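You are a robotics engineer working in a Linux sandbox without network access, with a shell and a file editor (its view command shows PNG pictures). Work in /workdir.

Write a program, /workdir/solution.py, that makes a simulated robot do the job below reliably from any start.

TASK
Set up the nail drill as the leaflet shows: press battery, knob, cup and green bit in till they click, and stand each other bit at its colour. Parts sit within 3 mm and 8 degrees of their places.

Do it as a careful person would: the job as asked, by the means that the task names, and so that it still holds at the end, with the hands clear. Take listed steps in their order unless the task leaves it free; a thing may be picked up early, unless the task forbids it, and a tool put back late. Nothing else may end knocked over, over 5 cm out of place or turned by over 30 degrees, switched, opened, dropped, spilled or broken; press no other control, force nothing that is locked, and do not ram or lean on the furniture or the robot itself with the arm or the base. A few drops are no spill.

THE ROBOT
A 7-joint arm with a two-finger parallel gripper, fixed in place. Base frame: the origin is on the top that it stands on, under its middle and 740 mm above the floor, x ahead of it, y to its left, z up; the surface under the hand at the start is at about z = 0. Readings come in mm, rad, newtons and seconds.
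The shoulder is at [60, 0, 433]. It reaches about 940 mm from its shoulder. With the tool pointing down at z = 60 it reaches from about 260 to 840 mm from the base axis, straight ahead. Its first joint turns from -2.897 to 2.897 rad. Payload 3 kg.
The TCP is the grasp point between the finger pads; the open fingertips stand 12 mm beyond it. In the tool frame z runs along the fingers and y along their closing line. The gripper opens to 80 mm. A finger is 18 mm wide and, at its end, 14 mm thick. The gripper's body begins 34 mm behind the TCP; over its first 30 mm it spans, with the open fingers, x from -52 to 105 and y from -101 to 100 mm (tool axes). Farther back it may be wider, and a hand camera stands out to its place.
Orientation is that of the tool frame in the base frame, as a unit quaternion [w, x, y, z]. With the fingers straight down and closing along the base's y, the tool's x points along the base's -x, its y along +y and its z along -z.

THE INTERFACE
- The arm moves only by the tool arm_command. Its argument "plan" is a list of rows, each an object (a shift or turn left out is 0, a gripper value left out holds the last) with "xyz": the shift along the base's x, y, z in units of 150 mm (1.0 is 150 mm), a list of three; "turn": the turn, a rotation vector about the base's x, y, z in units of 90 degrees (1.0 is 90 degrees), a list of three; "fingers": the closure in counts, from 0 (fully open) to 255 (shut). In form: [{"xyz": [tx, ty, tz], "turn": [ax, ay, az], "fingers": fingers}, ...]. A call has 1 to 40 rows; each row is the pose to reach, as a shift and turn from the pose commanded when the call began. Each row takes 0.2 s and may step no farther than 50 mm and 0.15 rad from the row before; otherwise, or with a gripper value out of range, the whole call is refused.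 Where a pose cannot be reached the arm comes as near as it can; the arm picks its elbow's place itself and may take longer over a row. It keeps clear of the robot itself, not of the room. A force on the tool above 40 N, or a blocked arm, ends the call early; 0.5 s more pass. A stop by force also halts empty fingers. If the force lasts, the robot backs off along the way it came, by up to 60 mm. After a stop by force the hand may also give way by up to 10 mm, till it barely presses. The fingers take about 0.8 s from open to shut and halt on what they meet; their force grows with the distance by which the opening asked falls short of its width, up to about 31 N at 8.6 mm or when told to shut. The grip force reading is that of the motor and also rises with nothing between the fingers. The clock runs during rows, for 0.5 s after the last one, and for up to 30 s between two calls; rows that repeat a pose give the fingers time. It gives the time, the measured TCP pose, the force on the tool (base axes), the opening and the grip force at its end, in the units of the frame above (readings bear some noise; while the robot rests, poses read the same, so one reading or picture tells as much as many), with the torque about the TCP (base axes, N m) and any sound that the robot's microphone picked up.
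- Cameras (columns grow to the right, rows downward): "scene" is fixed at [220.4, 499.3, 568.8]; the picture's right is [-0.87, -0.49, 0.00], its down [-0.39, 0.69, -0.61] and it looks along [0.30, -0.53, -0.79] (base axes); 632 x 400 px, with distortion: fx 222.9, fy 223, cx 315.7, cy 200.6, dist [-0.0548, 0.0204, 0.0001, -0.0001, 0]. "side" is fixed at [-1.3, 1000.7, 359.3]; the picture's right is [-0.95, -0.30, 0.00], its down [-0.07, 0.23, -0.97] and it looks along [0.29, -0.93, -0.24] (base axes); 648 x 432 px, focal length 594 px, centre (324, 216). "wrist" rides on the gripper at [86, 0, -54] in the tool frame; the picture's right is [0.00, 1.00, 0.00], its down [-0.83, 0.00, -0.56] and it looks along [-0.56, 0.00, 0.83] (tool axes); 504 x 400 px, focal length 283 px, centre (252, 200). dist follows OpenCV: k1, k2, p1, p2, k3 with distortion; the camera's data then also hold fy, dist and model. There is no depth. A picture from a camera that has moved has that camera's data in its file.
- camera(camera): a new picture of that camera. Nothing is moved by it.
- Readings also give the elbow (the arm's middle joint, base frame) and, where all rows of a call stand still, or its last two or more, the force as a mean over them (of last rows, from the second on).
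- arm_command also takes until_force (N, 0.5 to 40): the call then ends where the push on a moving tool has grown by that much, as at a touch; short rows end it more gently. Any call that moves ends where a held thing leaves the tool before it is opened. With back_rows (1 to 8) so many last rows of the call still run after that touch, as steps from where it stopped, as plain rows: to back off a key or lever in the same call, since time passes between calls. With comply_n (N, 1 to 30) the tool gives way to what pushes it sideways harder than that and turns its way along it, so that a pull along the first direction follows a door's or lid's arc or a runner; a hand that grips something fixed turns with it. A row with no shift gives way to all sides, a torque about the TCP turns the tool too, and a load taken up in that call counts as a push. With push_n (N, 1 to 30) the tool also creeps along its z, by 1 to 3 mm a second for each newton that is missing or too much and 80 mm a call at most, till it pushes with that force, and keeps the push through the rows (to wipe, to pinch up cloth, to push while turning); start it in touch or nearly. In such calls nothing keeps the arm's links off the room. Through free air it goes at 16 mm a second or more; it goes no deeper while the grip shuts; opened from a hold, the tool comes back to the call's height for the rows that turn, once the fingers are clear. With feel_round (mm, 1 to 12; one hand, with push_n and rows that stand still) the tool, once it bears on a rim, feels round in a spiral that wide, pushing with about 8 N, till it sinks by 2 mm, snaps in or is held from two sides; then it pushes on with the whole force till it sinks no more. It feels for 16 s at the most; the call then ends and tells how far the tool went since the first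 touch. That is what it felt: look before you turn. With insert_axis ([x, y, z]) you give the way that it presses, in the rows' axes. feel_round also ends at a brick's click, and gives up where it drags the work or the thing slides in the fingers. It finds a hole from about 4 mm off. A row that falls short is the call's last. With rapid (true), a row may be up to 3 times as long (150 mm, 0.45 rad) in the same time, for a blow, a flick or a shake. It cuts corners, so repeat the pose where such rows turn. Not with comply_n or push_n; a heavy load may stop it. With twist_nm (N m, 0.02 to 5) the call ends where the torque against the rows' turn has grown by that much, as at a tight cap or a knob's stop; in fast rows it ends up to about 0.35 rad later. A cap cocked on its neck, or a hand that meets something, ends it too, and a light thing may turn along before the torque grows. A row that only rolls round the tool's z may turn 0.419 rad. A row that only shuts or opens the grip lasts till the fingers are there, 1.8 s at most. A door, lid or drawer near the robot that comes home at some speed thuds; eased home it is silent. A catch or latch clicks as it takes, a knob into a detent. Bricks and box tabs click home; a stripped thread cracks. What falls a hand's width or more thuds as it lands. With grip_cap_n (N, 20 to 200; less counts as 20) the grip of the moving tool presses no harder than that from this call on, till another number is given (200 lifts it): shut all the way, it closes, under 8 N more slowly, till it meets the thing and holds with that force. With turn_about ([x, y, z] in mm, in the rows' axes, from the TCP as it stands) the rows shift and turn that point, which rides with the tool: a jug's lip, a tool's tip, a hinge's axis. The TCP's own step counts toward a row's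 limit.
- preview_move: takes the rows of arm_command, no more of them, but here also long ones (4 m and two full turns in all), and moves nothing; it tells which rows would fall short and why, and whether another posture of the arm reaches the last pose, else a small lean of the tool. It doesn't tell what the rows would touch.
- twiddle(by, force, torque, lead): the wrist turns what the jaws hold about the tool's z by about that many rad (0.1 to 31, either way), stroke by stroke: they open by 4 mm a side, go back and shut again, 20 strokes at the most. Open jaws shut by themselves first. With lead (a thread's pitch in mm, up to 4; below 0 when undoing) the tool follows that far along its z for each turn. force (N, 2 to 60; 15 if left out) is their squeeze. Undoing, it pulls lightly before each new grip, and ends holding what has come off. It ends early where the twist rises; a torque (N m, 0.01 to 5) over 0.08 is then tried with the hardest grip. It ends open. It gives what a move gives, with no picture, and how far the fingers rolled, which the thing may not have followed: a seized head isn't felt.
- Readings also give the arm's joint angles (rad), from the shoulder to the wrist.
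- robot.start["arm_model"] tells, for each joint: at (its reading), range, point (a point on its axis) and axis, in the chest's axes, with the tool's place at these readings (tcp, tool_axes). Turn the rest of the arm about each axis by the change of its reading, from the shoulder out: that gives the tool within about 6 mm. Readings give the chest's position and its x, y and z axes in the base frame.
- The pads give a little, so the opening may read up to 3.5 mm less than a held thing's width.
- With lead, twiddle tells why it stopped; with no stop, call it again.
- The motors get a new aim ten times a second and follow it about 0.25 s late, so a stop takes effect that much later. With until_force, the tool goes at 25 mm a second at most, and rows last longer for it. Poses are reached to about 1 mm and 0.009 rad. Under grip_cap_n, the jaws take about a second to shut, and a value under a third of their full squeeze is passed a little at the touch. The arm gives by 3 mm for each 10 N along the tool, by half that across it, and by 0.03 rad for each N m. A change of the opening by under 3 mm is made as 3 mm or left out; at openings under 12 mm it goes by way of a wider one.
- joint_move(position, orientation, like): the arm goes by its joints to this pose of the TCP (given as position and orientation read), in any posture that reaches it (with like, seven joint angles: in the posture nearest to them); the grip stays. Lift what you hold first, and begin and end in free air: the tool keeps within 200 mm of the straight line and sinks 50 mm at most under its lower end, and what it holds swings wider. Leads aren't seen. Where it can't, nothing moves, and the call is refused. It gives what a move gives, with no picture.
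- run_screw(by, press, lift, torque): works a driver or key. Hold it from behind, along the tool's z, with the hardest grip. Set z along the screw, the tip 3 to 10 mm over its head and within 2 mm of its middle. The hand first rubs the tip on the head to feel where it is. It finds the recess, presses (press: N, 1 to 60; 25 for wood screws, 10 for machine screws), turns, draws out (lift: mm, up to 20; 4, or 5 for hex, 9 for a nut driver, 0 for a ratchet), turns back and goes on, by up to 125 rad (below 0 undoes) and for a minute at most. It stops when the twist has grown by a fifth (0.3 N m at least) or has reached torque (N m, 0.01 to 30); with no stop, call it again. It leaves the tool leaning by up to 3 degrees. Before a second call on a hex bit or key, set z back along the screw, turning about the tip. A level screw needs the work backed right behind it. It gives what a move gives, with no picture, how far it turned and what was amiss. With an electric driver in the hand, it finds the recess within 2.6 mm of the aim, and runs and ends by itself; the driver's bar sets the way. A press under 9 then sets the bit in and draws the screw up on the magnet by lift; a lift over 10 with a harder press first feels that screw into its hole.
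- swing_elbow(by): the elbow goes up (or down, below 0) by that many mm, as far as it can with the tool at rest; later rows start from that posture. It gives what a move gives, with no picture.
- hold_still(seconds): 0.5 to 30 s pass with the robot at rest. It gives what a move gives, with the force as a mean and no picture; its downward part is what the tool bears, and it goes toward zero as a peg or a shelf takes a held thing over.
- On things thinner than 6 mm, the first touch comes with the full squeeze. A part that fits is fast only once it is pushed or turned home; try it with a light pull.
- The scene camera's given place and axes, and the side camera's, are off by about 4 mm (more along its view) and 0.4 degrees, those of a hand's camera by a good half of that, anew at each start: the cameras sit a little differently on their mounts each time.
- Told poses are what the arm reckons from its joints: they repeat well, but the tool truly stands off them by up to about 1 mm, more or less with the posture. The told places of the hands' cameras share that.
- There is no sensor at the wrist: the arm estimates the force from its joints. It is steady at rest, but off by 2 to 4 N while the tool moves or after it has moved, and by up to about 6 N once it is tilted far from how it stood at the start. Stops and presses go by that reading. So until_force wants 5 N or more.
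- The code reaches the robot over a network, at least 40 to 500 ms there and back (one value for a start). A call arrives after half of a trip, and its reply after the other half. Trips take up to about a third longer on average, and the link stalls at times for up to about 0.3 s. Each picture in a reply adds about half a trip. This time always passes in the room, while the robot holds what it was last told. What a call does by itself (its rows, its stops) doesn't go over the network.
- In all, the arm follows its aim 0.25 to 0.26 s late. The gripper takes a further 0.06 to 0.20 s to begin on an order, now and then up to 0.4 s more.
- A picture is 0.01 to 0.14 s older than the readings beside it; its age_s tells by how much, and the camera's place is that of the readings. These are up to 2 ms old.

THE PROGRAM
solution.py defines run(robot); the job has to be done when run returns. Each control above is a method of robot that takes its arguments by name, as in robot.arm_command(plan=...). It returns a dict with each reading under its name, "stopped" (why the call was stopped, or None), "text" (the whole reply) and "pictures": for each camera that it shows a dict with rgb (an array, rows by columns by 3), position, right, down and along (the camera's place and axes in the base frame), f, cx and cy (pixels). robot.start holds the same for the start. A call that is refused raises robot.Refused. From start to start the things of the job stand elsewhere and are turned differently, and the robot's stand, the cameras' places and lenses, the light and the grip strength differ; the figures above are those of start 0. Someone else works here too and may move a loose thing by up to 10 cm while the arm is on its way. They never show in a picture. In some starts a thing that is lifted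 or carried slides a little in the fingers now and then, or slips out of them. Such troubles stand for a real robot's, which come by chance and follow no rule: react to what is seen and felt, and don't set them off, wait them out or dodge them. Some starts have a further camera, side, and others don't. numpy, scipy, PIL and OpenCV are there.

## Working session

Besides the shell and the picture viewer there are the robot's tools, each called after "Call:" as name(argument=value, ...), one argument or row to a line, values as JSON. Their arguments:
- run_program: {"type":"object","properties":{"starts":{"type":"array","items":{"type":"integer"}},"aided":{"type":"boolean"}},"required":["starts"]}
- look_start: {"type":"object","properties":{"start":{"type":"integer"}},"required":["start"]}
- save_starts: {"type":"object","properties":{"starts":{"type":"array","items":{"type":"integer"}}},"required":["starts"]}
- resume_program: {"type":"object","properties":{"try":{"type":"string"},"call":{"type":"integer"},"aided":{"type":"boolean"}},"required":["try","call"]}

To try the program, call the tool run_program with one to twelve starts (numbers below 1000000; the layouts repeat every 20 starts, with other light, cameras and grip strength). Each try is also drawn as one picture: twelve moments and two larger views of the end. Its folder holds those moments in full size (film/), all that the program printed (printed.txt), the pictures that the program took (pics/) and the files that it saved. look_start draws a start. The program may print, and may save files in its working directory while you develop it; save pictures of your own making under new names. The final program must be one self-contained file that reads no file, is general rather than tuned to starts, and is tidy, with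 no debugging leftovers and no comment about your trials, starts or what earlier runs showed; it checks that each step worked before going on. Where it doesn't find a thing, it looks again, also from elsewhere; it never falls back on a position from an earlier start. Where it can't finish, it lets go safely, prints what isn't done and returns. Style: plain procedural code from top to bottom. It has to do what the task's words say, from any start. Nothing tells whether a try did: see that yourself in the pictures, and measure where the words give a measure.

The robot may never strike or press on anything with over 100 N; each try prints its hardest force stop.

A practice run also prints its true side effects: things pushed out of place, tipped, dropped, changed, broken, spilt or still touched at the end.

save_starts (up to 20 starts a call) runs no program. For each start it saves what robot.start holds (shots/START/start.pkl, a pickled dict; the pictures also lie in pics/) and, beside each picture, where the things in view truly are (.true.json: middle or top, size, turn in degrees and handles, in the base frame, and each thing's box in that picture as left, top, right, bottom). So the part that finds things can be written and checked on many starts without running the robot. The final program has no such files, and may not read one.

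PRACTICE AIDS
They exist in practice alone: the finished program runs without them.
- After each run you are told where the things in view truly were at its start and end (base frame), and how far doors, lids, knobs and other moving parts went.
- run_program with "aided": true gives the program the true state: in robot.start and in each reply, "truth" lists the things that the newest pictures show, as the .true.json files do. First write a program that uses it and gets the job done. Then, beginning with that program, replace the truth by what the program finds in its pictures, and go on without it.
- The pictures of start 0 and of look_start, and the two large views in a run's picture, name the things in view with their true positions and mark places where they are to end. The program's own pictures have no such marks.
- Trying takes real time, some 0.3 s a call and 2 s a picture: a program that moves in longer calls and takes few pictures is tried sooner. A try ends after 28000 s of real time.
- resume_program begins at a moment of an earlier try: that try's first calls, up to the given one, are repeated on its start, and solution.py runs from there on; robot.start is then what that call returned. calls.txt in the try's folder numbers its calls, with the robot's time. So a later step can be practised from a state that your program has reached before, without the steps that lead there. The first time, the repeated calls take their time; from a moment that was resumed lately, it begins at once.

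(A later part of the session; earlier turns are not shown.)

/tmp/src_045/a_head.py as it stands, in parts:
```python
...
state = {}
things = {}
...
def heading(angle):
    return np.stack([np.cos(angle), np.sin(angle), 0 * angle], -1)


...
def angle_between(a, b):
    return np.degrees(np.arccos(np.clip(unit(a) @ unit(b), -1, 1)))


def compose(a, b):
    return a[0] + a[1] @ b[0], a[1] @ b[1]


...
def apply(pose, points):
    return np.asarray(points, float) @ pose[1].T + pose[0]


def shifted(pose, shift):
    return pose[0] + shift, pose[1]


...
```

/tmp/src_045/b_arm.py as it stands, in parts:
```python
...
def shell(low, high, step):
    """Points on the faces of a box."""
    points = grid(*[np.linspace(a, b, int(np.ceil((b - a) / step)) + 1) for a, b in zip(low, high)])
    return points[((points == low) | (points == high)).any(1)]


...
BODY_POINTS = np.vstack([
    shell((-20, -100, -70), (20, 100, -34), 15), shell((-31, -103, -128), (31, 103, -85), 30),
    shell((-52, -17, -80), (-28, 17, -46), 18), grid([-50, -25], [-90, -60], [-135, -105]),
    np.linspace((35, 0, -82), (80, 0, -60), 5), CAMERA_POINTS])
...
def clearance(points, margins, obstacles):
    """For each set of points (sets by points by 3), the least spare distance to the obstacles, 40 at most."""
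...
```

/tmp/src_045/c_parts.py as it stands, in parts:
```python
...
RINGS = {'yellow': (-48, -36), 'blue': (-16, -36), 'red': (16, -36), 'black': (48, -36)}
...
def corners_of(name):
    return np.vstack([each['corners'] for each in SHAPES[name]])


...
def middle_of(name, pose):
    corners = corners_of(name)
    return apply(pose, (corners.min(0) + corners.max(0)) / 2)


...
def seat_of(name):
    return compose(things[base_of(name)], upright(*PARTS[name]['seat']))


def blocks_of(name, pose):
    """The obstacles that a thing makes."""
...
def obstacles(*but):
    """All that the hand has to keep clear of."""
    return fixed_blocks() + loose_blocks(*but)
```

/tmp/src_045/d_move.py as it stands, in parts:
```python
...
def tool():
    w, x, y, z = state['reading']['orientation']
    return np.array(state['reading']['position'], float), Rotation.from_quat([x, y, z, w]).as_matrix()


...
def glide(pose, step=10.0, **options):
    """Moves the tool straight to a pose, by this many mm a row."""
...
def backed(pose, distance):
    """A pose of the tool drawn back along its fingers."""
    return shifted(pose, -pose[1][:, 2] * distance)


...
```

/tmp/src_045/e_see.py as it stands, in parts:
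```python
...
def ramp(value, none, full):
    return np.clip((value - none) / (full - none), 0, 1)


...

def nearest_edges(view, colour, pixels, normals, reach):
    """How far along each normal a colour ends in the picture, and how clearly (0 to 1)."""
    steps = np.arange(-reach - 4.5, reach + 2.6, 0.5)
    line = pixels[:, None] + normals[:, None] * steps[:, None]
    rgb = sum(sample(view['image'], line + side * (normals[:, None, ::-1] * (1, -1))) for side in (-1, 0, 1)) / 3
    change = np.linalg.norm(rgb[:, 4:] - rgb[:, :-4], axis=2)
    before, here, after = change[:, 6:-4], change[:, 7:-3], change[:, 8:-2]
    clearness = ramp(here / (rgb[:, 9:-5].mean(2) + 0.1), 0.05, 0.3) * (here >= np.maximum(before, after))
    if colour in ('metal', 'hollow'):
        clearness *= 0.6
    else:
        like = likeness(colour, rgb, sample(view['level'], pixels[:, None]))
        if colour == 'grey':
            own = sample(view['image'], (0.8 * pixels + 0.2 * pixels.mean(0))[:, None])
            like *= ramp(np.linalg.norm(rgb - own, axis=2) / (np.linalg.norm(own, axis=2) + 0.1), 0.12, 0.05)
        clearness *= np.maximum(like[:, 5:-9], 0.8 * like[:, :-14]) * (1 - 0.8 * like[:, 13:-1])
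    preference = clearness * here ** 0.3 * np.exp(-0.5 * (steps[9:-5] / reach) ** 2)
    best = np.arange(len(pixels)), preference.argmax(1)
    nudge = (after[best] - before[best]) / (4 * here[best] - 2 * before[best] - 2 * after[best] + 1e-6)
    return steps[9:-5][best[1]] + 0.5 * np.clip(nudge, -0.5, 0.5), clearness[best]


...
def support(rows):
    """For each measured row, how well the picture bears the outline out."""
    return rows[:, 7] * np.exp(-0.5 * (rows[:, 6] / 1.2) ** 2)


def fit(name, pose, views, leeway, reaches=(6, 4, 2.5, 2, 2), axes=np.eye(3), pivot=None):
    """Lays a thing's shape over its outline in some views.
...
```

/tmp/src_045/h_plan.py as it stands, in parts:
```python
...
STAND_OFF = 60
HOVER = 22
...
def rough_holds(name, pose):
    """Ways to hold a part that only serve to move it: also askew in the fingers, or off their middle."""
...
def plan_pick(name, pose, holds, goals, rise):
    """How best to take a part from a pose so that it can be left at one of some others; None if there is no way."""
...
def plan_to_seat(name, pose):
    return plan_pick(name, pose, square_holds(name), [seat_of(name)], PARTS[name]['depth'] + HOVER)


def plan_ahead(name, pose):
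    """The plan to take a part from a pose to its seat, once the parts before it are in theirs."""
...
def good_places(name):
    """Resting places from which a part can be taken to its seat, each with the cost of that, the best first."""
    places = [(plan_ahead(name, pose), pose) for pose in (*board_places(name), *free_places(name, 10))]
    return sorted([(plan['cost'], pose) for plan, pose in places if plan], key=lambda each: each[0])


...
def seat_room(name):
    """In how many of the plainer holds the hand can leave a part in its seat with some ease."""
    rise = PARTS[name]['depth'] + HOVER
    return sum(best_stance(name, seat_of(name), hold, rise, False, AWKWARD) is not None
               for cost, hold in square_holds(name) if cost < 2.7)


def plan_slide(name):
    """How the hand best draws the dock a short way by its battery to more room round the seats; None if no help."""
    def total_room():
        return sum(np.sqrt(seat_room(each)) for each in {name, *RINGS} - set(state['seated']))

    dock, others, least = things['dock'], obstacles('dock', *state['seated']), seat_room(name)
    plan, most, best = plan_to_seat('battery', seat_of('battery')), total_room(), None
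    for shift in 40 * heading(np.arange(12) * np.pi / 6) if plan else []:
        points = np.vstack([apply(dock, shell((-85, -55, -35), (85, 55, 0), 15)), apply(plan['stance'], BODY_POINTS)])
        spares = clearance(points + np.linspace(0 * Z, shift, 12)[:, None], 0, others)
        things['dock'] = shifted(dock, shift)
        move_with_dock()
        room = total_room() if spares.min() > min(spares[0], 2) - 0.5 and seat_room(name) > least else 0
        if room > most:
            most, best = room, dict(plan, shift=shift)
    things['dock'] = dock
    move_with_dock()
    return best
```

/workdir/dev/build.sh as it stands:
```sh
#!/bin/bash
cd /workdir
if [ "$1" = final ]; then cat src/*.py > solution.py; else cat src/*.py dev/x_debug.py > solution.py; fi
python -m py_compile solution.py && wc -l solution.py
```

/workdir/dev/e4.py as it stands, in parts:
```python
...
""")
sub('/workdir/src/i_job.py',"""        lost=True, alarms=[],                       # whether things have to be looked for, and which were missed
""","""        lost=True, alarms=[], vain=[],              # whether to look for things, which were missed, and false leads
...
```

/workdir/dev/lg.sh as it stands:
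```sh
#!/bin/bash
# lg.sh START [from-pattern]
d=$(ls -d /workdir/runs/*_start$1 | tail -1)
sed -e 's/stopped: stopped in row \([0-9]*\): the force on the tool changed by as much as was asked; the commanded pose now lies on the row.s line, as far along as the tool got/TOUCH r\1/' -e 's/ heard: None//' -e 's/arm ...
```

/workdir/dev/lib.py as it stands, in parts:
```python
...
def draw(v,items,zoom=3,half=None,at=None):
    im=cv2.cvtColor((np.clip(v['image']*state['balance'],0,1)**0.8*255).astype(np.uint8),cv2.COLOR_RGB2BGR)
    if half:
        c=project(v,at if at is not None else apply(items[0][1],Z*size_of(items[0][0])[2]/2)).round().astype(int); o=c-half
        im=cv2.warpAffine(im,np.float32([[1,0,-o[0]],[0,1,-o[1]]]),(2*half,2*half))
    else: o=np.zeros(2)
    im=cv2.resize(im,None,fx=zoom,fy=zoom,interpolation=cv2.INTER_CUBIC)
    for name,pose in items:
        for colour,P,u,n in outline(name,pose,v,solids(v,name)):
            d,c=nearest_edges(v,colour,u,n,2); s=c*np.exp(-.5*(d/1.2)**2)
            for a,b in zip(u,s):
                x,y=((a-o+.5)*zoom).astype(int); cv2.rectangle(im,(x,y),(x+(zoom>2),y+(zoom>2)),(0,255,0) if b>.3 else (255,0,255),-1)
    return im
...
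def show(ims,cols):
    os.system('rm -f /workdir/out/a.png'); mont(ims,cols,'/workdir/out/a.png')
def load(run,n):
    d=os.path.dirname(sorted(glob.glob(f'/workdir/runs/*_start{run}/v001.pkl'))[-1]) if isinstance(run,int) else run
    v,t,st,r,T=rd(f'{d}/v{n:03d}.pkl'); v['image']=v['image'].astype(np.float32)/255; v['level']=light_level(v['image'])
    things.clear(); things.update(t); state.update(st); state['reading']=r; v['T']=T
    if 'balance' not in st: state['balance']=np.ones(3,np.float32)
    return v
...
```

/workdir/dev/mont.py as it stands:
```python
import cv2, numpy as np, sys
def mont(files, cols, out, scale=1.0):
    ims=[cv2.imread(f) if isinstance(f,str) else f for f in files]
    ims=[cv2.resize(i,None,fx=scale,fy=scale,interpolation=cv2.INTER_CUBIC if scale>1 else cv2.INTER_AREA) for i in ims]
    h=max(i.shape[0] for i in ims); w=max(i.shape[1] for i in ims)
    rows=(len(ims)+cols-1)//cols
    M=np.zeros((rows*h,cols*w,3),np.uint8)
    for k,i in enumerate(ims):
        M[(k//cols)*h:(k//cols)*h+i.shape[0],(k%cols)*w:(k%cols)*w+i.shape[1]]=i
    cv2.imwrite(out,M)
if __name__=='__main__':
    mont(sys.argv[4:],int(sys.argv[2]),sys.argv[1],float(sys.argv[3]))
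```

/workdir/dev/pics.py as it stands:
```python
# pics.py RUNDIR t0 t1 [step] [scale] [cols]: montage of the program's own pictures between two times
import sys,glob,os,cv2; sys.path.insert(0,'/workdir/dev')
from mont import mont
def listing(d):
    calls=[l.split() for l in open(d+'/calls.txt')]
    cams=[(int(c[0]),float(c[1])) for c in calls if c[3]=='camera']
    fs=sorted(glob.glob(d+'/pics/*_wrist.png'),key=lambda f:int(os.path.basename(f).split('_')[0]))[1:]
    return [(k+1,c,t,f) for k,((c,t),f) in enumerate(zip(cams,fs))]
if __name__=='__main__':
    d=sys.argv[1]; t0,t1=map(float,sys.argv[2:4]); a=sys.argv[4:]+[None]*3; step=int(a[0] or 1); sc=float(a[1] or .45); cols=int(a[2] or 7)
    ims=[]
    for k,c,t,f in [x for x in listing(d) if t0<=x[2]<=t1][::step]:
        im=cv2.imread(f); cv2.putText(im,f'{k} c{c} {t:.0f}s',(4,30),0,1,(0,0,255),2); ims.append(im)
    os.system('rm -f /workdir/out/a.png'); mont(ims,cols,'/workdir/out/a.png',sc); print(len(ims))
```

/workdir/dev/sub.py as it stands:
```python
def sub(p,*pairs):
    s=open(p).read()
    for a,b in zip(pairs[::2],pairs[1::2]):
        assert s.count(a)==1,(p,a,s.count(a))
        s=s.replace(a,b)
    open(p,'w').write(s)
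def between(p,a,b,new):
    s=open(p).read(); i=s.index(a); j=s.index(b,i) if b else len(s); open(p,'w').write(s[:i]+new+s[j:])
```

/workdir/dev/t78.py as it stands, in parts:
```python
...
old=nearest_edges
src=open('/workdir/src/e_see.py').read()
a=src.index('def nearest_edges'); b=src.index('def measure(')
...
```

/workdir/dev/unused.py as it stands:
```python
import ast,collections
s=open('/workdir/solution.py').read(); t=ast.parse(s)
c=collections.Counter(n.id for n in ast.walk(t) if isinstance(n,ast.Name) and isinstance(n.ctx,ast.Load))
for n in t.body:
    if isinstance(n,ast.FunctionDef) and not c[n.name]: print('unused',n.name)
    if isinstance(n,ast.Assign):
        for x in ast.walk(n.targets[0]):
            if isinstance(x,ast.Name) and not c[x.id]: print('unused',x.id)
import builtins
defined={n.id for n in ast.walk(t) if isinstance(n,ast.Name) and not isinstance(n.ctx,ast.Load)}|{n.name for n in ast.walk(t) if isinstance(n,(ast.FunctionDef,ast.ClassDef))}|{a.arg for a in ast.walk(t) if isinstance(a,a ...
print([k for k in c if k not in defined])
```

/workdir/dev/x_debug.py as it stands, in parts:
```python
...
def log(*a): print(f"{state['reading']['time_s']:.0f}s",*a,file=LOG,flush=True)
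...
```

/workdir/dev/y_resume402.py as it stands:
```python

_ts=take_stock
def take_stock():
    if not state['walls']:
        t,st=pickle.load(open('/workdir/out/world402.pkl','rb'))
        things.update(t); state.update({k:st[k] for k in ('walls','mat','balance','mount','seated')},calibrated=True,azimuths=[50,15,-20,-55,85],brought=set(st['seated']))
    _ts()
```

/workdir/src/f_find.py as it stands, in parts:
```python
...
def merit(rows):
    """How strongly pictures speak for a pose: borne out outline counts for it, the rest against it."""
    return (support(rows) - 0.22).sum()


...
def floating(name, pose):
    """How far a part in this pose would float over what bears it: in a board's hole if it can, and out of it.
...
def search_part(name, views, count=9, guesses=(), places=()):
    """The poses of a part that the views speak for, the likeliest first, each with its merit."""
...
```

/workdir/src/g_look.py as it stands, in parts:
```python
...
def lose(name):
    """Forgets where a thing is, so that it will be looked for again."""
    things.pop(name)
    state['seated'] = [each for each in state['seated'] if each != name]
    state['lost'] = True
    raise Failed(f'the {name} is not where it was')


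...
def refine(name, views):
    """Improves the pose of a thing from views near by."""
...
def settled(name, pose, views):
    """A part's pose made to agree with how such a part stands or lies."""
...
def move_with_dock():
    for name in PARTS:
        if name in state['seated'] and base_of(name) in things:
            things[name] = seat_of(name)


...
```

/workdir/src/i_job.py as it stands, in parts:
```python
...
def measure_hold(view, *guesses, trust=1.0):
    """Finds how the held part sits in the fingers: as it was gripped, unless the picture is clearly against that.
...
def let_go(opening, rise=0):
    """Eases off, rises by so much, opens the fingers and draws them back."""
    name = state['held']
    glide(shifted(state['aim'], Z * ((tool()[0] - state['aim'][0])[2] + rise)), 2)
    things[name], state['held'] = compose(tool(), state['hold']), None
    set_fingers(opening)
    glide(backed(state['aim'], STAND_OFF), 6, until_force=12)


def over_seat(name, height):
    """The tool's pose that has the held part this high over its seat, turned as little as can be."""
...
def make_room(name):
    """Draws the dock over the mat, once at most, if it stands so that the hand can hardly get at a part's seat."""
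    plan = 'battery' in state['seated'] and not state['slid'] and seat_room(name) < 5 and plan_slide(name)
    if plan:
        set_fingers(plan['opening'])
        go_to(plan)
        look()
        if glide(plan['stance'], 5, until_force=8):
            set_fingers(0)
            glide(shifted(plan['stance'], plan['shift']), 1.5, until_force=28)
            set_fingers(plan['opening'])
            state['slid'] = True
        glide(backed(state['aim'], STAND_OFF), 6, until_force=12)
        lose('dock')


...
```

```bash
cd /workdir; dev/lg.sh 402 | head -70
```

```text
1884s survey v5 c11 [50, 15, -20, -55, 85]
1910s inspect black v7 c17 cpu7 (False, array([314.8, 130.8, 4.1]))
1929s inspect black v9 c24 cpu7 (False, array([190., 350., 23.]))
1954s inspect black v11 c35 cpu8 (False, array([213.1, 197.8, 10.8]))
1980s inspect black v13 c44 cpu4 (False, array([324.1, 341.6, 19.3]))
1995s inspect black v15 c51 cpu7 (False, array([321.8, 343.1, 20.6]))
1995s take_stock v15 c51 cpu55 
2018s survey v20 c64 [50, 15, -20, -55, 85]
2042s inspect black v22 c70 cpu4 (False, array([181.3, 340.2, 2. ]))
2055s inspect black v24 c76 cpu6 (False, array([268.7, 333. , 1.3]))
2069s inspect black v26 c82 cpu6 (False, array([314.1, 130.6, 4.4]))
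2088s inspect black v28 c88 cpu4 (False, array([304.4, 133.2, 42.5]))
2107s inspect black v30 c97 cpu8 (False, array([305.9, 134. , 39. ]))
2107s take_stock v30 c97 cpu49 
2125s survey v35 c108 [50, 15, -20, -55, 85]
2154s inspect black v37 c118 cpu6 (False, array([210.7, -180.2, 19.7]))
2171s inspect black v39 c126 cpu6 (False, array([344.8, -177.2, 17.4]))
2190s inspect black v41 c134 cpu5 (False, array([254.4, -179.1, 17.9]))
2218s inspect black v43 c144 cpu4 (False, array([429.6, -431.7, 0.3]))
2224s inspect black v44 c147 (False, array([421.9, -427.8, 9. ]))
2224s take_stock v44 c147 cpu42 
2240s survey v49 c158 [50, 15, -20, -55, 85]
2264s inspect black v51 c166 cpu5 (False, array([216.9, 192.5, 40.8]))
2283s inspect black v53 c174 cpu4 (False, array([216.7, 192.9, 42.1]))
2295s inspect black v55 c181 cpu4 (False, array([253.4, 346.2, 23.3]))
2295s inspect black RAISED Failed('the camera could not get near') v 55 call 181
2295s take_stock RAISED Failed('the camera could not get near') v 55 call 181
2329s survey v60 c195 [50, 15, -20, -55, 85]
2355s inspect black v62 c202 cpu5 (False, array([260.8, 162.2, 4.3]))
2355s inspect black RAISED Failed('the camera could not get near') v 62 call 202
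2355s take_stock RAISED Failed('the camera could not get near') v 62 call 202
2377s survey v67 c214 [50, 15, -20, -55, 85]
2395s inspect black v69 c219 cpu4 (False, array([352.8, 382.4, 10.6]))
2416s inspect black v71 c227 cpu7 (False, array([190.5, 351.4, 19.6]))
2435s inspect black v73 c234 cpu9 (False, array([311.4, 128.5, 6.7]))
2435s inspect black RAISED Failed('the camera could not get near') v 73 call 234
2435s take_stock RAISED Failed('the camera could not get near') v 73 call 234
2467s survey v78 c247 [50, 15, -20, -55, 85]
2502s inspect black v80 c253 cpu5 (False, array([403.5, 184.6, 42.2]))
2516s inspect black v82 c259 cpu5 (False, array([153.4, -14.2, 22.3]))
2533s inspect black v84 c266 cpu5 (False, array([404.1, 207.3, 6.9]))
2550s REFUSED joint_move it found no way there; nothing moved [1.71, -1.36, -0.03, 2.31, -0.01, 0.58, -2.61] from [0.99, -0.45, 0.094, 2.381, -0.271, 0.506, -2.763]
2550s REFUSED joint_move it found no way there; nothing moved [1.35, -0.91, 0.03, 2.35, -0.14, 0.54, -2.68] from [0.99, -0.45, 0.094, 2.381, -0.271, 0.506, -2.763]
2553s REFUSED joint_move it found no way there; nothing moved [1.71, -1.36, -0.03, 2.31, -0.01, 0.58, -2.61] from [1.361, -0.906, 0.024, 2.349, -0.162, 0.545, -2.665]
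2573s inspect black v86 c282 cpu6 (False, array([387.3, -436. , 14.6]))
2581s inspect black v88 c286 cpu4 (False, array([387.6, -434.3, 14.1]))
2581s take_stock v88 c286 cpu57 
2598s survey v93 c297 [50, 15, -20, -55, 85]
2638s inspect black v95 c307 cpu7 (False, array([686.3, -168. , 3.4]))
2654s inspect black v97 c314 cpu6 (False, array([199.3, -179.9, 21.5]))
2666s inspect black v99 c320 cpu5 (False, array([313.2, 130. , 5.6]))
2666s inspect black RAISED Failed('the camera could not get near') v 99 call 320
2666s take_stock RAISED Failed('the camera could not get near') v 99 call 320
```

```bash
cd /workdir/dev; cat > t8.py <<'E'
from lib import *
ims=[]
for ns,g in (((6,7),(314.8,130.8,4.1)),((25,26),(314.1,130.6,4.4)),((72,73),(311.4,128.5,6.7)),((98,99),(313.2,130,5.6))):
    vs=[load(402,n) for n in ns]; guess=things['black']
    found=search_part('black',vs,2,[guess])
    p,rows=fit('black',guess,vs,(5,5,5,15,15,15),(10,6,4,2,2))
    print([(round(m,1),middle_of('black',q).round()) for m,q in found],len(rows),support(rows).mean(),merit(rows),floating('black',p))
    ims+=[draw(v,[('black',p)],3,60) for v in vs]
show(ims,4)
E
python t8.py
```

```text
[(np.float64(2.6), array([362., 326.,   3.]))] 105 0.29771499718975686 8.160074704924472 [-0.25 -0.25]
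[(np.float64(2.1), array([293., 168.,  44.]))] 147 0.22732638800606292 1.0769790368912506 [3.02 3.02]
[(np.float64(3.3), array([330., 112.,   9.])), (np.float64(3.3), array([331., 112.,   9.])), (np.float64(2.3), array([240., 166.,  19.]))] 128 0.3134637287941937 11.963357285656791 [4.47 4.47]
[(np.float64(9.5), array([327., 113.,   6.])), (np.float64(7.8), array([328., 114.,  10.]))] 135 0.34029123839176906 16.23931718288882 [0.61 0.61]
```

View /workdir/out/a.png

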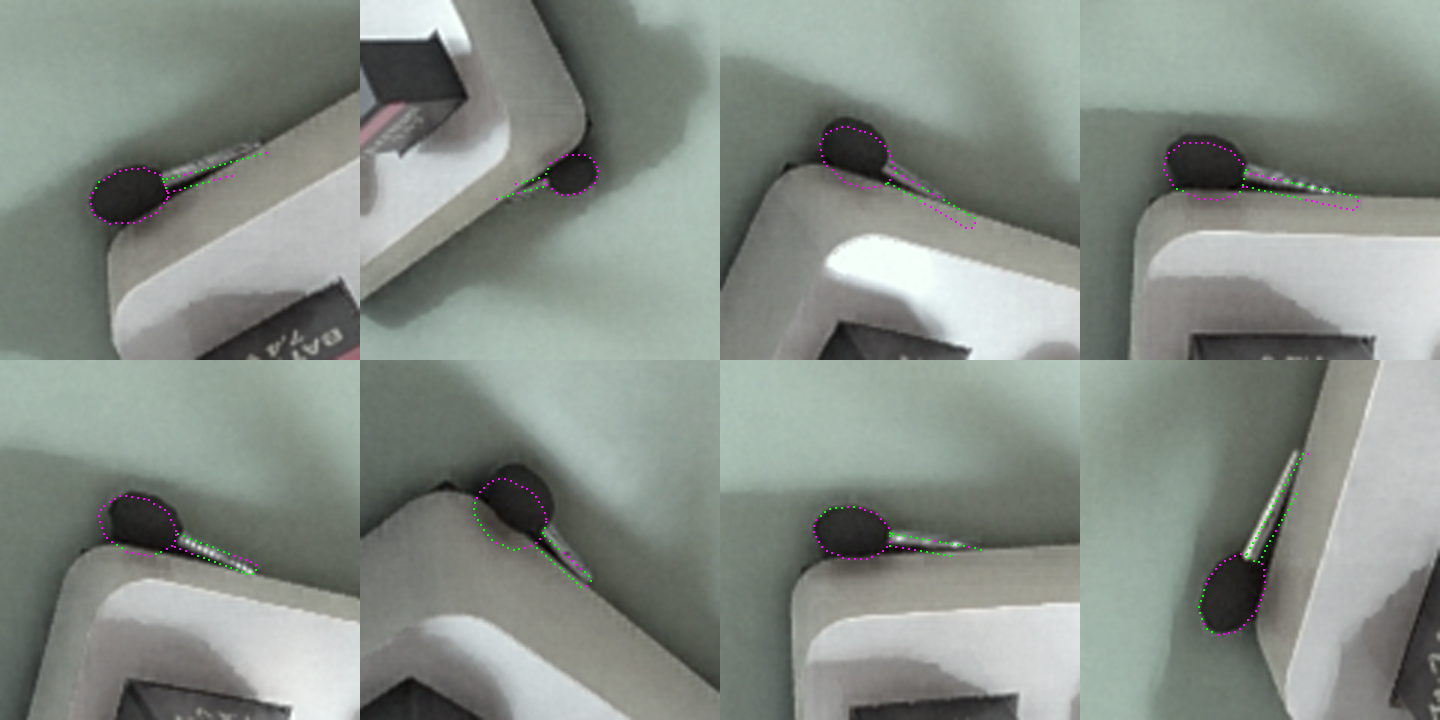

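```bash
cd /workdir/dev; cat > e6.py <<'E'
from sub import *
sub('/workdir/src/e_see.py','''def nearest_edges(view, colour, pixels, normals, reach):
    """How far along each normal a colour ends in the picture, and how clearly (0 to 1)."""
''','''def nearest_edges(view, colour, pixels, normals, reach, deep=False):
    """How far along each normal a colour ends in the picture, and how clearly (0 to 1).

    A deep colour also ends at a shadow that is less dark.
    """
''',"""        clearness *= np.maximum(like[:, 5:-9], 0.8 * like[:, :-14]) * (1 - 0.8 * like[:, 13:-1])
""","""        beyond = like[:, 13:-1]
        if deep:
            beyond = beyond * ramp(rgb[:, 13:-1].max(2) / (rgb[:, 5:-9].max(2) + 0.01), 2.0, 1.4)
        clearness *= np.maximum(like[:, 5:-9], 0.8 * like[:, :-14]) * (1 - 0.8 * beyond)
""","""nearest_edges(view, colour, pixels, normals, reach)
        slant""","""nearest_edges(view, colour, pixels, normals, reach, name == 'black')
        slant""")
E
python e6.py; sed -i "s/d,c=nearest_edges(v,colour,u,n,2)/d,c=nearest_edges(v,colour,u,n,2,name=='black')/" lib.py; python t8.py
cat > t9.py <<'E'
from lib import *
import lib,re
new=lib.nearest_edges
old=lambda v,c,p,n,r,d=False: new(v,c,p,n,r)
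part=int(sys.argv[1]); out=[]
for d in sorted(glob.glob('/workdir/runs/0[34]*_start*'))[part::2]:
    if not os.path.exists(d+'/log.txt') or not os.path.exists(d+'/v001.pkl'): continue
    falses=0
    for l in open(d+'/log.txt'):
        m=re.search(r's inspect black v(\d+) c\d+ cpu\d+ \((True|False)',l)
        if not m: continue
        n=int(m[1]); vs=[load(d,n-1),load(d,n)]
        if 'black' not in things or 'black' not in vs[1]['T']: continue
        falses+=m[2]=='False'
        if m[2]=='False' and falses>8: continue
        g=things['black']; c=np.array(vs[1]['T']['black']['centre']); row=[]
        for f in (old,new):
            lib.nearest_edges=f
            found=search_part('black',vs,2,[g])
            row+=[found[0][0],np.linalg.norm(middle_of('black',settled('black',found[0][1],vs))-c)] if found else [0,99]
        out.append((d[-12:],n,*row))
pickle.dump(out,open(f'/workdir/out/t9_{part}.pkl','wb'))
E
(timeout 570 python t9.py 0 & timeout 570 python t9.py 1; wait)
```

```text
[(np.float64(31.8), array([329., 114.,   4.])), (np.float64(31.5), array([329., 114.,   5.])), (np.float64(2.6), array([362., 326.,   3.])), (np.float64(1.6), array([372., 331.,  20.]))] 95 0.694652626208048 45.091999489764575 [-0.65 -0.65]
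[(np.float64(37.4), array([328., 113.,   5.])), (np.float64(34.6), array([328., 113.,   6.])), (np.float64(2.2), array([259., 216.,  51.])), (np.float64(1.7), array([293., 167.,  44.]))] 123 0.6774615884436582 56.26777537856995 [-0.55 -0.55]
[(np.float64(34.9), array([328., 114.,   4.])), (np.float64(34.8), array([328., 114.,   4.])), (np.float64(2.8), array([238., 168.,  17.]))] 123 0.6621288150325765 54.3818442490069 [-1.06 -1.06]
[(np.float64(44.9), array([327., 113.,   5.])), (np.float64(44.4), array([327., 113.,   4.]))] 147 0.6709774935026335 66.29369154488711 [-0.46 -0.46]
```

```bash
cd /workdir/dev; python - <<'E'
import pickle,numpy as np
R=sum((pickle.load(open(f'/workdir/out/t9_{p}.pkl','rb')) for p in (0,1)),[])
A=np.array([r[2:] for r in R]); print(len(A))
for k,n in ((0,'old'),(2,'new')):
    s,e=A[:,k],A[:,k+1]; true=e<6
    print(n,'true accepted',((s>18)&true).sum(),'true missed',((s<=18)&true).sum(),'false accepted',((s>18)&~true).sum(),'max false',np.sort(s[~true])[-5:].round(1),'err',np.percentile(e[(s>18)&true],[50,90,100]).round(2),'median',np.median(s[true]))
for r in R:
    if (r[2]>18)!=(r[4]>18) or (r[4]>18 and r[5]>3): print(r[0],r[1],np.round(r[2:],1))
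E
```

```text
114
old true accepted 93 true missed 2 false accepted 0 max false [2.4 2.4 2.6 3.3 5.3] err [0.89 1.45 2.05] median 34.85941757666491
new true accepted 96 true missed 0 false accepted 1 max false [ 2.1  2.4  5.2  6.  23. ] err [0.88 1.46 2.08] median 47.88276568213385
044_start394 29 [ 3.5  3.  45.6  1.1]
044_start394 35 [19.7  2.  23.  13.6]
036_start368 29 [17.7  2.2 39.7  0.9]
046_start402 7 [  2.6 212.2  31.8   1.5]
046_start402 26 [ 2.1 76.2 37.4  0.3]
```

```bash
cd /workdir/dev; cat > t10.py <<'E'
from lib import *
import lib,re
new=lib.nearest_edges
old=lambda v,c,p,n,r,d=False: new(v,c,p,n,r)
vs=[load(394,34),load(394,35)]; g=things['black']; ims=[]
for f in (old,new):
    lib.nearest_edges=f
    found=search_part('black',vs,2,[g]); print([(round(m,1),middle_of('black',p).round(),p[1][:,2]) for m,p in found],vs[1]['T']['black'])
    ims+=[draw(v,[('black',found[0][1])],3,50) for v in vs]
show(ims,4)
E
python t10.py; cat > t11.py <<'E'
from lib import *
import lib,re
new=lib.nearest_edges
old=lambda v,c,p,n,r,d=False: new(v,c,p,n,r)
part=int(sys.argv[1]); out=[]
for d in sorted(glob.glob('/workdir/runs/0[34]*_start*'))[part::2]:
    if not os.path.exists(d+'/log.txt') or not os.path.exists(d+'/v001.pkl'): continue
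    for l in open(d+'/log.txt'):
        m=re.search(r's (measure_hold|refine black) +v(\d+) c',l)
        if not m: continue
        n=int(m[2]); row=[]
        for f in (old,new):
            v=load(d,n); lib.nearest_edges=f; state.setdefault('seated',[])
            if 'black' not in v['T']: break
            c=np.array(v['T']['black']['centre'])
            try:
                if m[1]=='measure_hold':
                    if state['held']!='black' or 'grasped' not in state: break
                    measure_hold(v); p=compose(tool(),state['hold'])
                else:
                    if 'black' not in things: break
                    p=refine('black',[v])
                row+=[np.linalg.norm(middle_of('black',p)-c),abs(angle_between(p[1][:,2],Z)-v['T']['black']['tilt'])]
            except Failed: row+=[99,99]
        if len(row)==4: out.append((m[1],d[-12:],n,*row))
pickle.dump(out,open(f'/workdir/out/t11_{part}.pkl','wb'))
E
(timeout 550 python t11.py 0 & timeout 550 python t11.py 1; wait); python - <<'E'
import pickle,numpy as np
R=sum((pickle.load(open(f'/workdir/out/t11_{p}.pkl','rb')) for p in (0,1)),[])
for kind in ('measure_hold','refine black'):
    A=np.array([r[3:] for r in R if r[0]==kind]); print(kind,len(A)); print(np.percentile(A,[50,90,99,100],axis=0).round(2))
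for r in R:
    if abs(r[3]-r[5])>1 or abs(r[4]-r[6])>3: print(r[:3],np.round(r[3:],1))
E
```

```text
[(np.float64(19.7), array([241., -58.,   6.]), array([ 0.77, -0.64,  0.04])), (np.float64(18.4), array([248., -54.,  16.]), array([ 0.74, -0.24,  0.63]))] {'name': 'polishing bit', 'centre': [241.0, -59.0, 5.0], 'size': [13.0, 13.0, 44.0], 'yaw': 57.0, 'tilt': 82, 'foot_top_z': [-6.0, 15.0]}
[(np.float64(23.0), array([248., -55.,  17.]), array([ 0.72, -0.11,  0.69])), (np.float64(22.6), array([241., -57.,   6.]), array([ 0.77, -0.64,  0.05]))] {'name': 'polishing bit', 'centre': [241.0, -59.0, 5.0], 'size': [13.0, 13.0, 44.0], 'yaw': 57.0, 'tilt': 82, 'foot_top_z': [-6.0, 15.0]}
measure_hold 221
[[ 1.13  0.62  1.12  0.62]
 [ 2.14  3.06  2.11  2.9 ]
 [ 4.75 15.48  4.75 15.49]
 [ 7.06 24.29  7.07 24.29]]
refine black 260
[[ 1.12  0.49  1.1   0.5 ]
 [ 1.63  1.97  1.68  1.89]
 [ 2.62  5.4   2.61  4.95]
 [99.   99.   99.   99.  ]]
('measure_hold', '034_start359', 166) [3.9 3.9 1.8 5.7]
```

View /workdir/out/a.png

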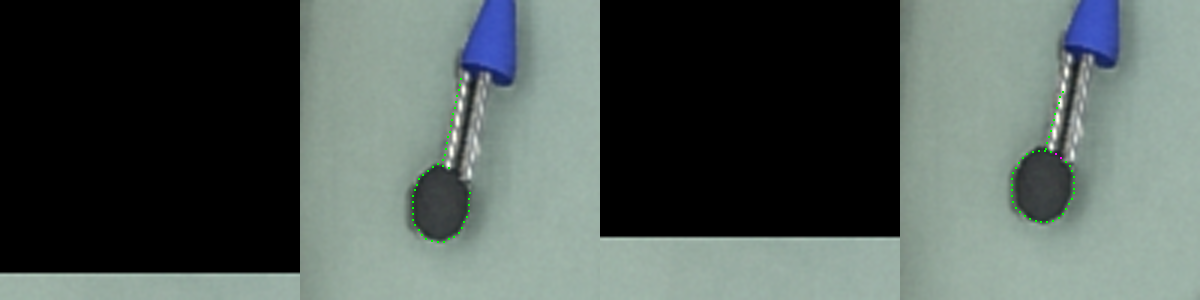

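```bash
cd /workdir; cat src/*.py dev/x_debug.py dev/y_resume402.py > solution.py; python -m py_compile solution.py && echo ok
```

```text
ok
```

Call:
resume_program(
  try="045_start402",
  call=955,
  aided=true,
)

```text
start 402: the program ran to its end; ended at 2242 s after 47 calls; force stops 0; side effects: none; picture: runs/047_start402/film.png
truly, at the start (base frame, mm): nail drill dock middle [312.0, 194.0, 26.0], turned 147.0 degrees; drill handpiece middle [321.0, 390.0, 59.0], turned 87.0 degrees; polishing bit middle [314.0, -135.0, 28.0], turned 91.0 degrees; polishing bit middle [192.0, -57.0, 29.0], turned 91.0 degrees; polishing bit middle [351.0, -53.0, 29.0], turned 91.0 degrees; polishing bit middle [285.0, 23.0, 5.0], turned -87.0 degrees; drill battery pack middle [205.0, 467.0, 49.0], turned -73.0 degrees; speed knob middle [226.0, 390.0, 29.0], turned 87.0 degrees; handpiece cup middle [321.0, 465.0, 30.0], turned 87.0 degrees; polishing bit middle [229.0, -136.0, 30.0], turned 91.0 degrees; nail drill leaflet middle [576.0, 179.0, 133.0], turned -90.0 degrees; nail drill parts board middle [273.0, -95.0, 10.0], turned -89.0 degrees
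truly, at the end (base frame, mm): nail drill dock middle [312.0, 194.0, 26.0], turned 147.0 degrees; drill handpiece middle [252.0, 206.0, 99.0], turned -67.0 degrees; polishing bit middle [371.0, 199.0, 45.0], turned -155.0 degrees; polishing bit middle [345.0, 216.0, 46.0], turned 45.0 degrees; polishing bit middle [317.0, 233.0, 46.0], turned 32.0 degrees; polishing bit middle [327.0, 113.0, 5.0], turned -132.0 degrees; drill battery pack middle [347.0, 145.0, 43.0], turned 147.0 degrees; speed knob middle [301.0, 177.0, 49.0], turned -141.0 degrees; handpiece cup middle [253.0, 206.0, 50.0], turned 119.0 degrees; polishing bit middle [252.0, 206.0, 163.0], turned 162.0 degrees; nail drill leaflet middle [576.0, 179.0, 133.0], turned -90.0 degrees; nail drill parts board middle [273.0, -95.0, 10.0], turned -89.0 degrees
Trouble: the hand has no room.
Trouble: the hand has no room.
Trouble: the hand has no room.
Trouble: the hand has no room.
Trouble: the hand has no room.
Trouble: the hand has no room.
Trouble: the hand has no room.
Trouble: the hand has no room.
Not done: black
cpu 933 pictures 11
```

```bash
cd /workdir; dev/lg.sh 402 | head -30
```

```text
1884s survey v5 c11 [50, 15, -20, -55, 85]
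1908s inspect black v7 c17 cpu5 (True, 'err [-0.4 0.1 -0.3] tilt 83:82')
1908s take_stock v7 c17 cpu18 
1908s plan_pick black v7 c17 False
1908s plan_drag black v7 c17 cpu67 None
1940s drag black RAISED Failed('the hand has no room') v 7 call 18
1940s prepare black RAISED Failed('the hand has no room') v 7 call 18
1940s plan_pick black v7 c18 False
1940s plan_drag black v7 c18 cpu67 None
1971s drag black RAISED Failed('the hand has no room') v 7 call 19
1971s prepare black RAISED Failed('the hand has no room') v 7 call 19
1971s plan_pick black v7 c19 False
1971s plan_drag black v7 c19 cpu6 [332.7 96. 21.1] z [0.4 0.6 -0.7] shift [-17.5 -30.3 0. ]
2013s refine black v8 c25 [312. 128. 1.3] err [-0.4 -0.1 -0.6] tilt 82:82
2016s call 27 TOUCH r14 F [1.5, -2.4, -0.2] at [332.7, 95.8, 21.8] gap 5.8
2048s inspect black v10 c38 cpu8 (True, 'err [-0.5 -1. 5.2] tilt 106:82')
2048s drag black v10 c38 cpu17 
2048s plan_pick black v10 c38 False
2048s plan_drag black v10 c38 cpu65 None
2080s drag black RAISED Failed('the hand has no room') v 10 call 39
2080s prepare black RAISED Failed('the hand has no room') v 10 call 39
2080s plan_pick black v10 c39 False
2080s plan_drag black v10 c39 cpu67 None
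2111s drag black RAISED Failed('the hand has no room') v 10 call 40
2111s prepare black RAISED Failed('the hand has no room') v 10 call 40
2111s plan_pick black v10 c40 False
2111s plan_drag black v10 c40 cpu64 None
2143s drag black RAISED Failed('the hand has no room') v 10 call 41
2143s prepare black RAISED Failed('the hand has no room') v 10 call 41
2143s plan_pick black v10 c41 False
```

```bash
cd /workdir/dev; cat > e7.py <<'E'
from sub import *
between('/workdir/src/h_plan.py',"def plan_slide(",None,'''def gap_to_dock(name):
    """How far a part that lies on the mat is from the dock's side; 40 at most, and for a part that is elsewhere."""
    corners = apply(things[name], corners_of(name))
    return clearance(corners[None], 0, blocks_of('dock', things['dock']))[0] if corners[:, 2].min() < 8 else 40


def plan_slide(name):
    """How the hand best draws the dock a short way by its battery; None if that is no help.

    It helps a part that lies against the dock's side, or one whose seat the hand can hardly get at.
    """
    def total_room():
        return sum(np.sqrt(seat_room(each)) for each in {name, *RINGS} - set(state['seated']))

    hemmed, least = state['failures'][name] > 1 and gap_to_dock(name) < 12, seat_room(name)
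    if least >= 5 and not hemmed:
        return None
    dock, others = things['dock'], obstacles('dock', *state['seated'])
    plan, most, best = plan_to_seat('battery', seat_of('battery')), 0 if hemmed else total_room(), None
    for shift in 40 * heading(np.arange(12) * np.pi / 6) if plan else []:
        points = np.vstack([apply(dock, shell((-85, -55, -35), (85, 55, 0), 15)), apply(plan['stance'], BODY_POINTS)])
        spares = clearance(points + np.linspace(0 * Z, shift, 12)[:, None], 0, others)
        things['dock'] = shifted(dock, shift)
        move_with_dock()
        if spares.min() > min(spares[0], 2) - 0.5 and (gap_to_dock(name) > 28 if hemmed else seat_room(name) > least):
            room = total_room()
            if room > most:
                most, best = room, dict(plan, shift=shift)
    things['dock'] = dock
    move_with_dock()
    return best
''')
sub('/workdir/src/i_job.py','''    """Draws the dock over the mat, once at most, if it stands so that the hand can hardly get at a part's seat."""
    plan = 'battery' in state['seated'] and not state['slid'] and seat_room(name) < 5 and plan_slide(name)
''','''    """Draws the dock over the mat, once at most, if the hand can hardly get at a part or its seat."""
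    plan = 'battery' in state['seated'] and not state['slid'] and plan_slide(name)
''',"""        glide(backed(state['aim'], STAND_OFF), 6, until_force=12)
        lose('dock')
""","""        glide(backed(state['aim'], STAND_OFF), 6, until_force=12)
        del things[name]
        lose('dock')
""")
E
python e7.py; awk 'length>120' ../src/*.py; cat > t12.py <<'E'
from lib import *
v=load(402,8); state['failures']['black']=2; print(gap_to_dock('black')); t=time.time(); p=plan_slide('black'); print(p and p['shift'],time.time()-t)
things['dock']=shifted(things['dock'],p['shift']); move_with_dock(); print(plan_ahead('black',things['black']) is not None)
places=good_places('black'); m=plan_pick('black',things['black'],rough_holds('black',things['black']),[p for _,p in places[:5]],HOVER); print(m and m['cost'])
E
python t12.py
```

```text
-1.2525470112249835
[34.64 20.    0.  ] 10.079620599746704
True
8.486580407572564
```

```bash
cd /workdir; cat src/*.py dev/x_debug.py dev/y_resume402.py > solution.py; python -m py_compile solution.py && echo ok
```

```text
ok
```

Call:
resume_program(
  try="045_start402",
  call=955,
  aided=true,
)

```text
start 402: the program ran to its end; ended at 2366 s after 186 calls; force stops 0; side effects: none; picture: runs/048_start402/film.png
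truly, at the start (base frame, mm): nail drill dock middle [312.0, 194.0, 26.0], turned 147.0 degrees; drill handpiece middle [321.0, 390.0, 59.0], turned 87.0 degrees; polishing bit middle [314.0, -135.0, 28.0], turned 91.0 degrees; polishing bit middle [192.0, -57.0, 29.0], turned 91.0 degrees; polishing bit middle [351.0, -53.0, 29.0], turned 91.0 degrees; polishing bit middle [285.0, 23.0, 5.0], turned -87.0 degrees; drill battery pack middle [205.0, 467.0, 49.0], turned -73.0 degrees; speed knob middle [226.0, 390.0, 29.0], turned 87.0 degrees; handpiece cup middle [321.0, 465.0, 30.0], turned 87.0 degrees; polishing bit middle [229.0, -136.0, 30.0], turned 91.0 degrees; nail drill leaflet middle [576.0, 179.0, 133.0], turned -90.0 degrees; nail drill parts board middle [273.0, -95.0, 10.0], turned -89.0 degrees
truly, at the end (base frame, mm): nail drill dock middle [342.0, 212.0, 26.0], turned 150.0 degrees; drill handpiece middle [282.0, 221.0, 99.0], turned -64.0 degrees; polishing bit middle [402.0, 218.0, 45.0], turned -153.0 degrees; polishing bit middle [374.0, 235.0, 46.0], turned 48.0 degrees; polishing bit middle [347.0, 251.0, 46.0], turned 34.0 degrees; polishing bit middle [319.0, 267.0, 44.0], turned -150.0 degrees; drill battery pack middle [380.0, 164.0, 43.0], turned 149.0 degrees; speed knob middle [332.0, 194.0, 49.0], turned -139.0 degrees; handpiece cup middle [283.0, 221.0, 50.0], turned 121.0 degrees; polishing bit middle [282.0, 221.0, 163.0], turned 165.0 degrees; nail drill leaflet middle [576.0, 179.0, 133.0], turned -90.0 degrees; nail drill parts board middle [273.0, -95.0, 10.0], turned -89.0 degrees
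Trouble: the hand has no room.
Trouble: the hand has no room.
Trouble: the hand has no room.
Trouble: the dock is not where it was.
The nail drill is set up.
cpu 416 pictures 38
```

```bash
cd /workdir; dev/build.sh final; python dev/unused.py; awk 'length>120' solution.py; cp -r src /tmp/src_049
```

```text
1904 solution.py
unused run
['np', 'ConvexHull', 'cv2', 'Rotation', 'trouble']
```

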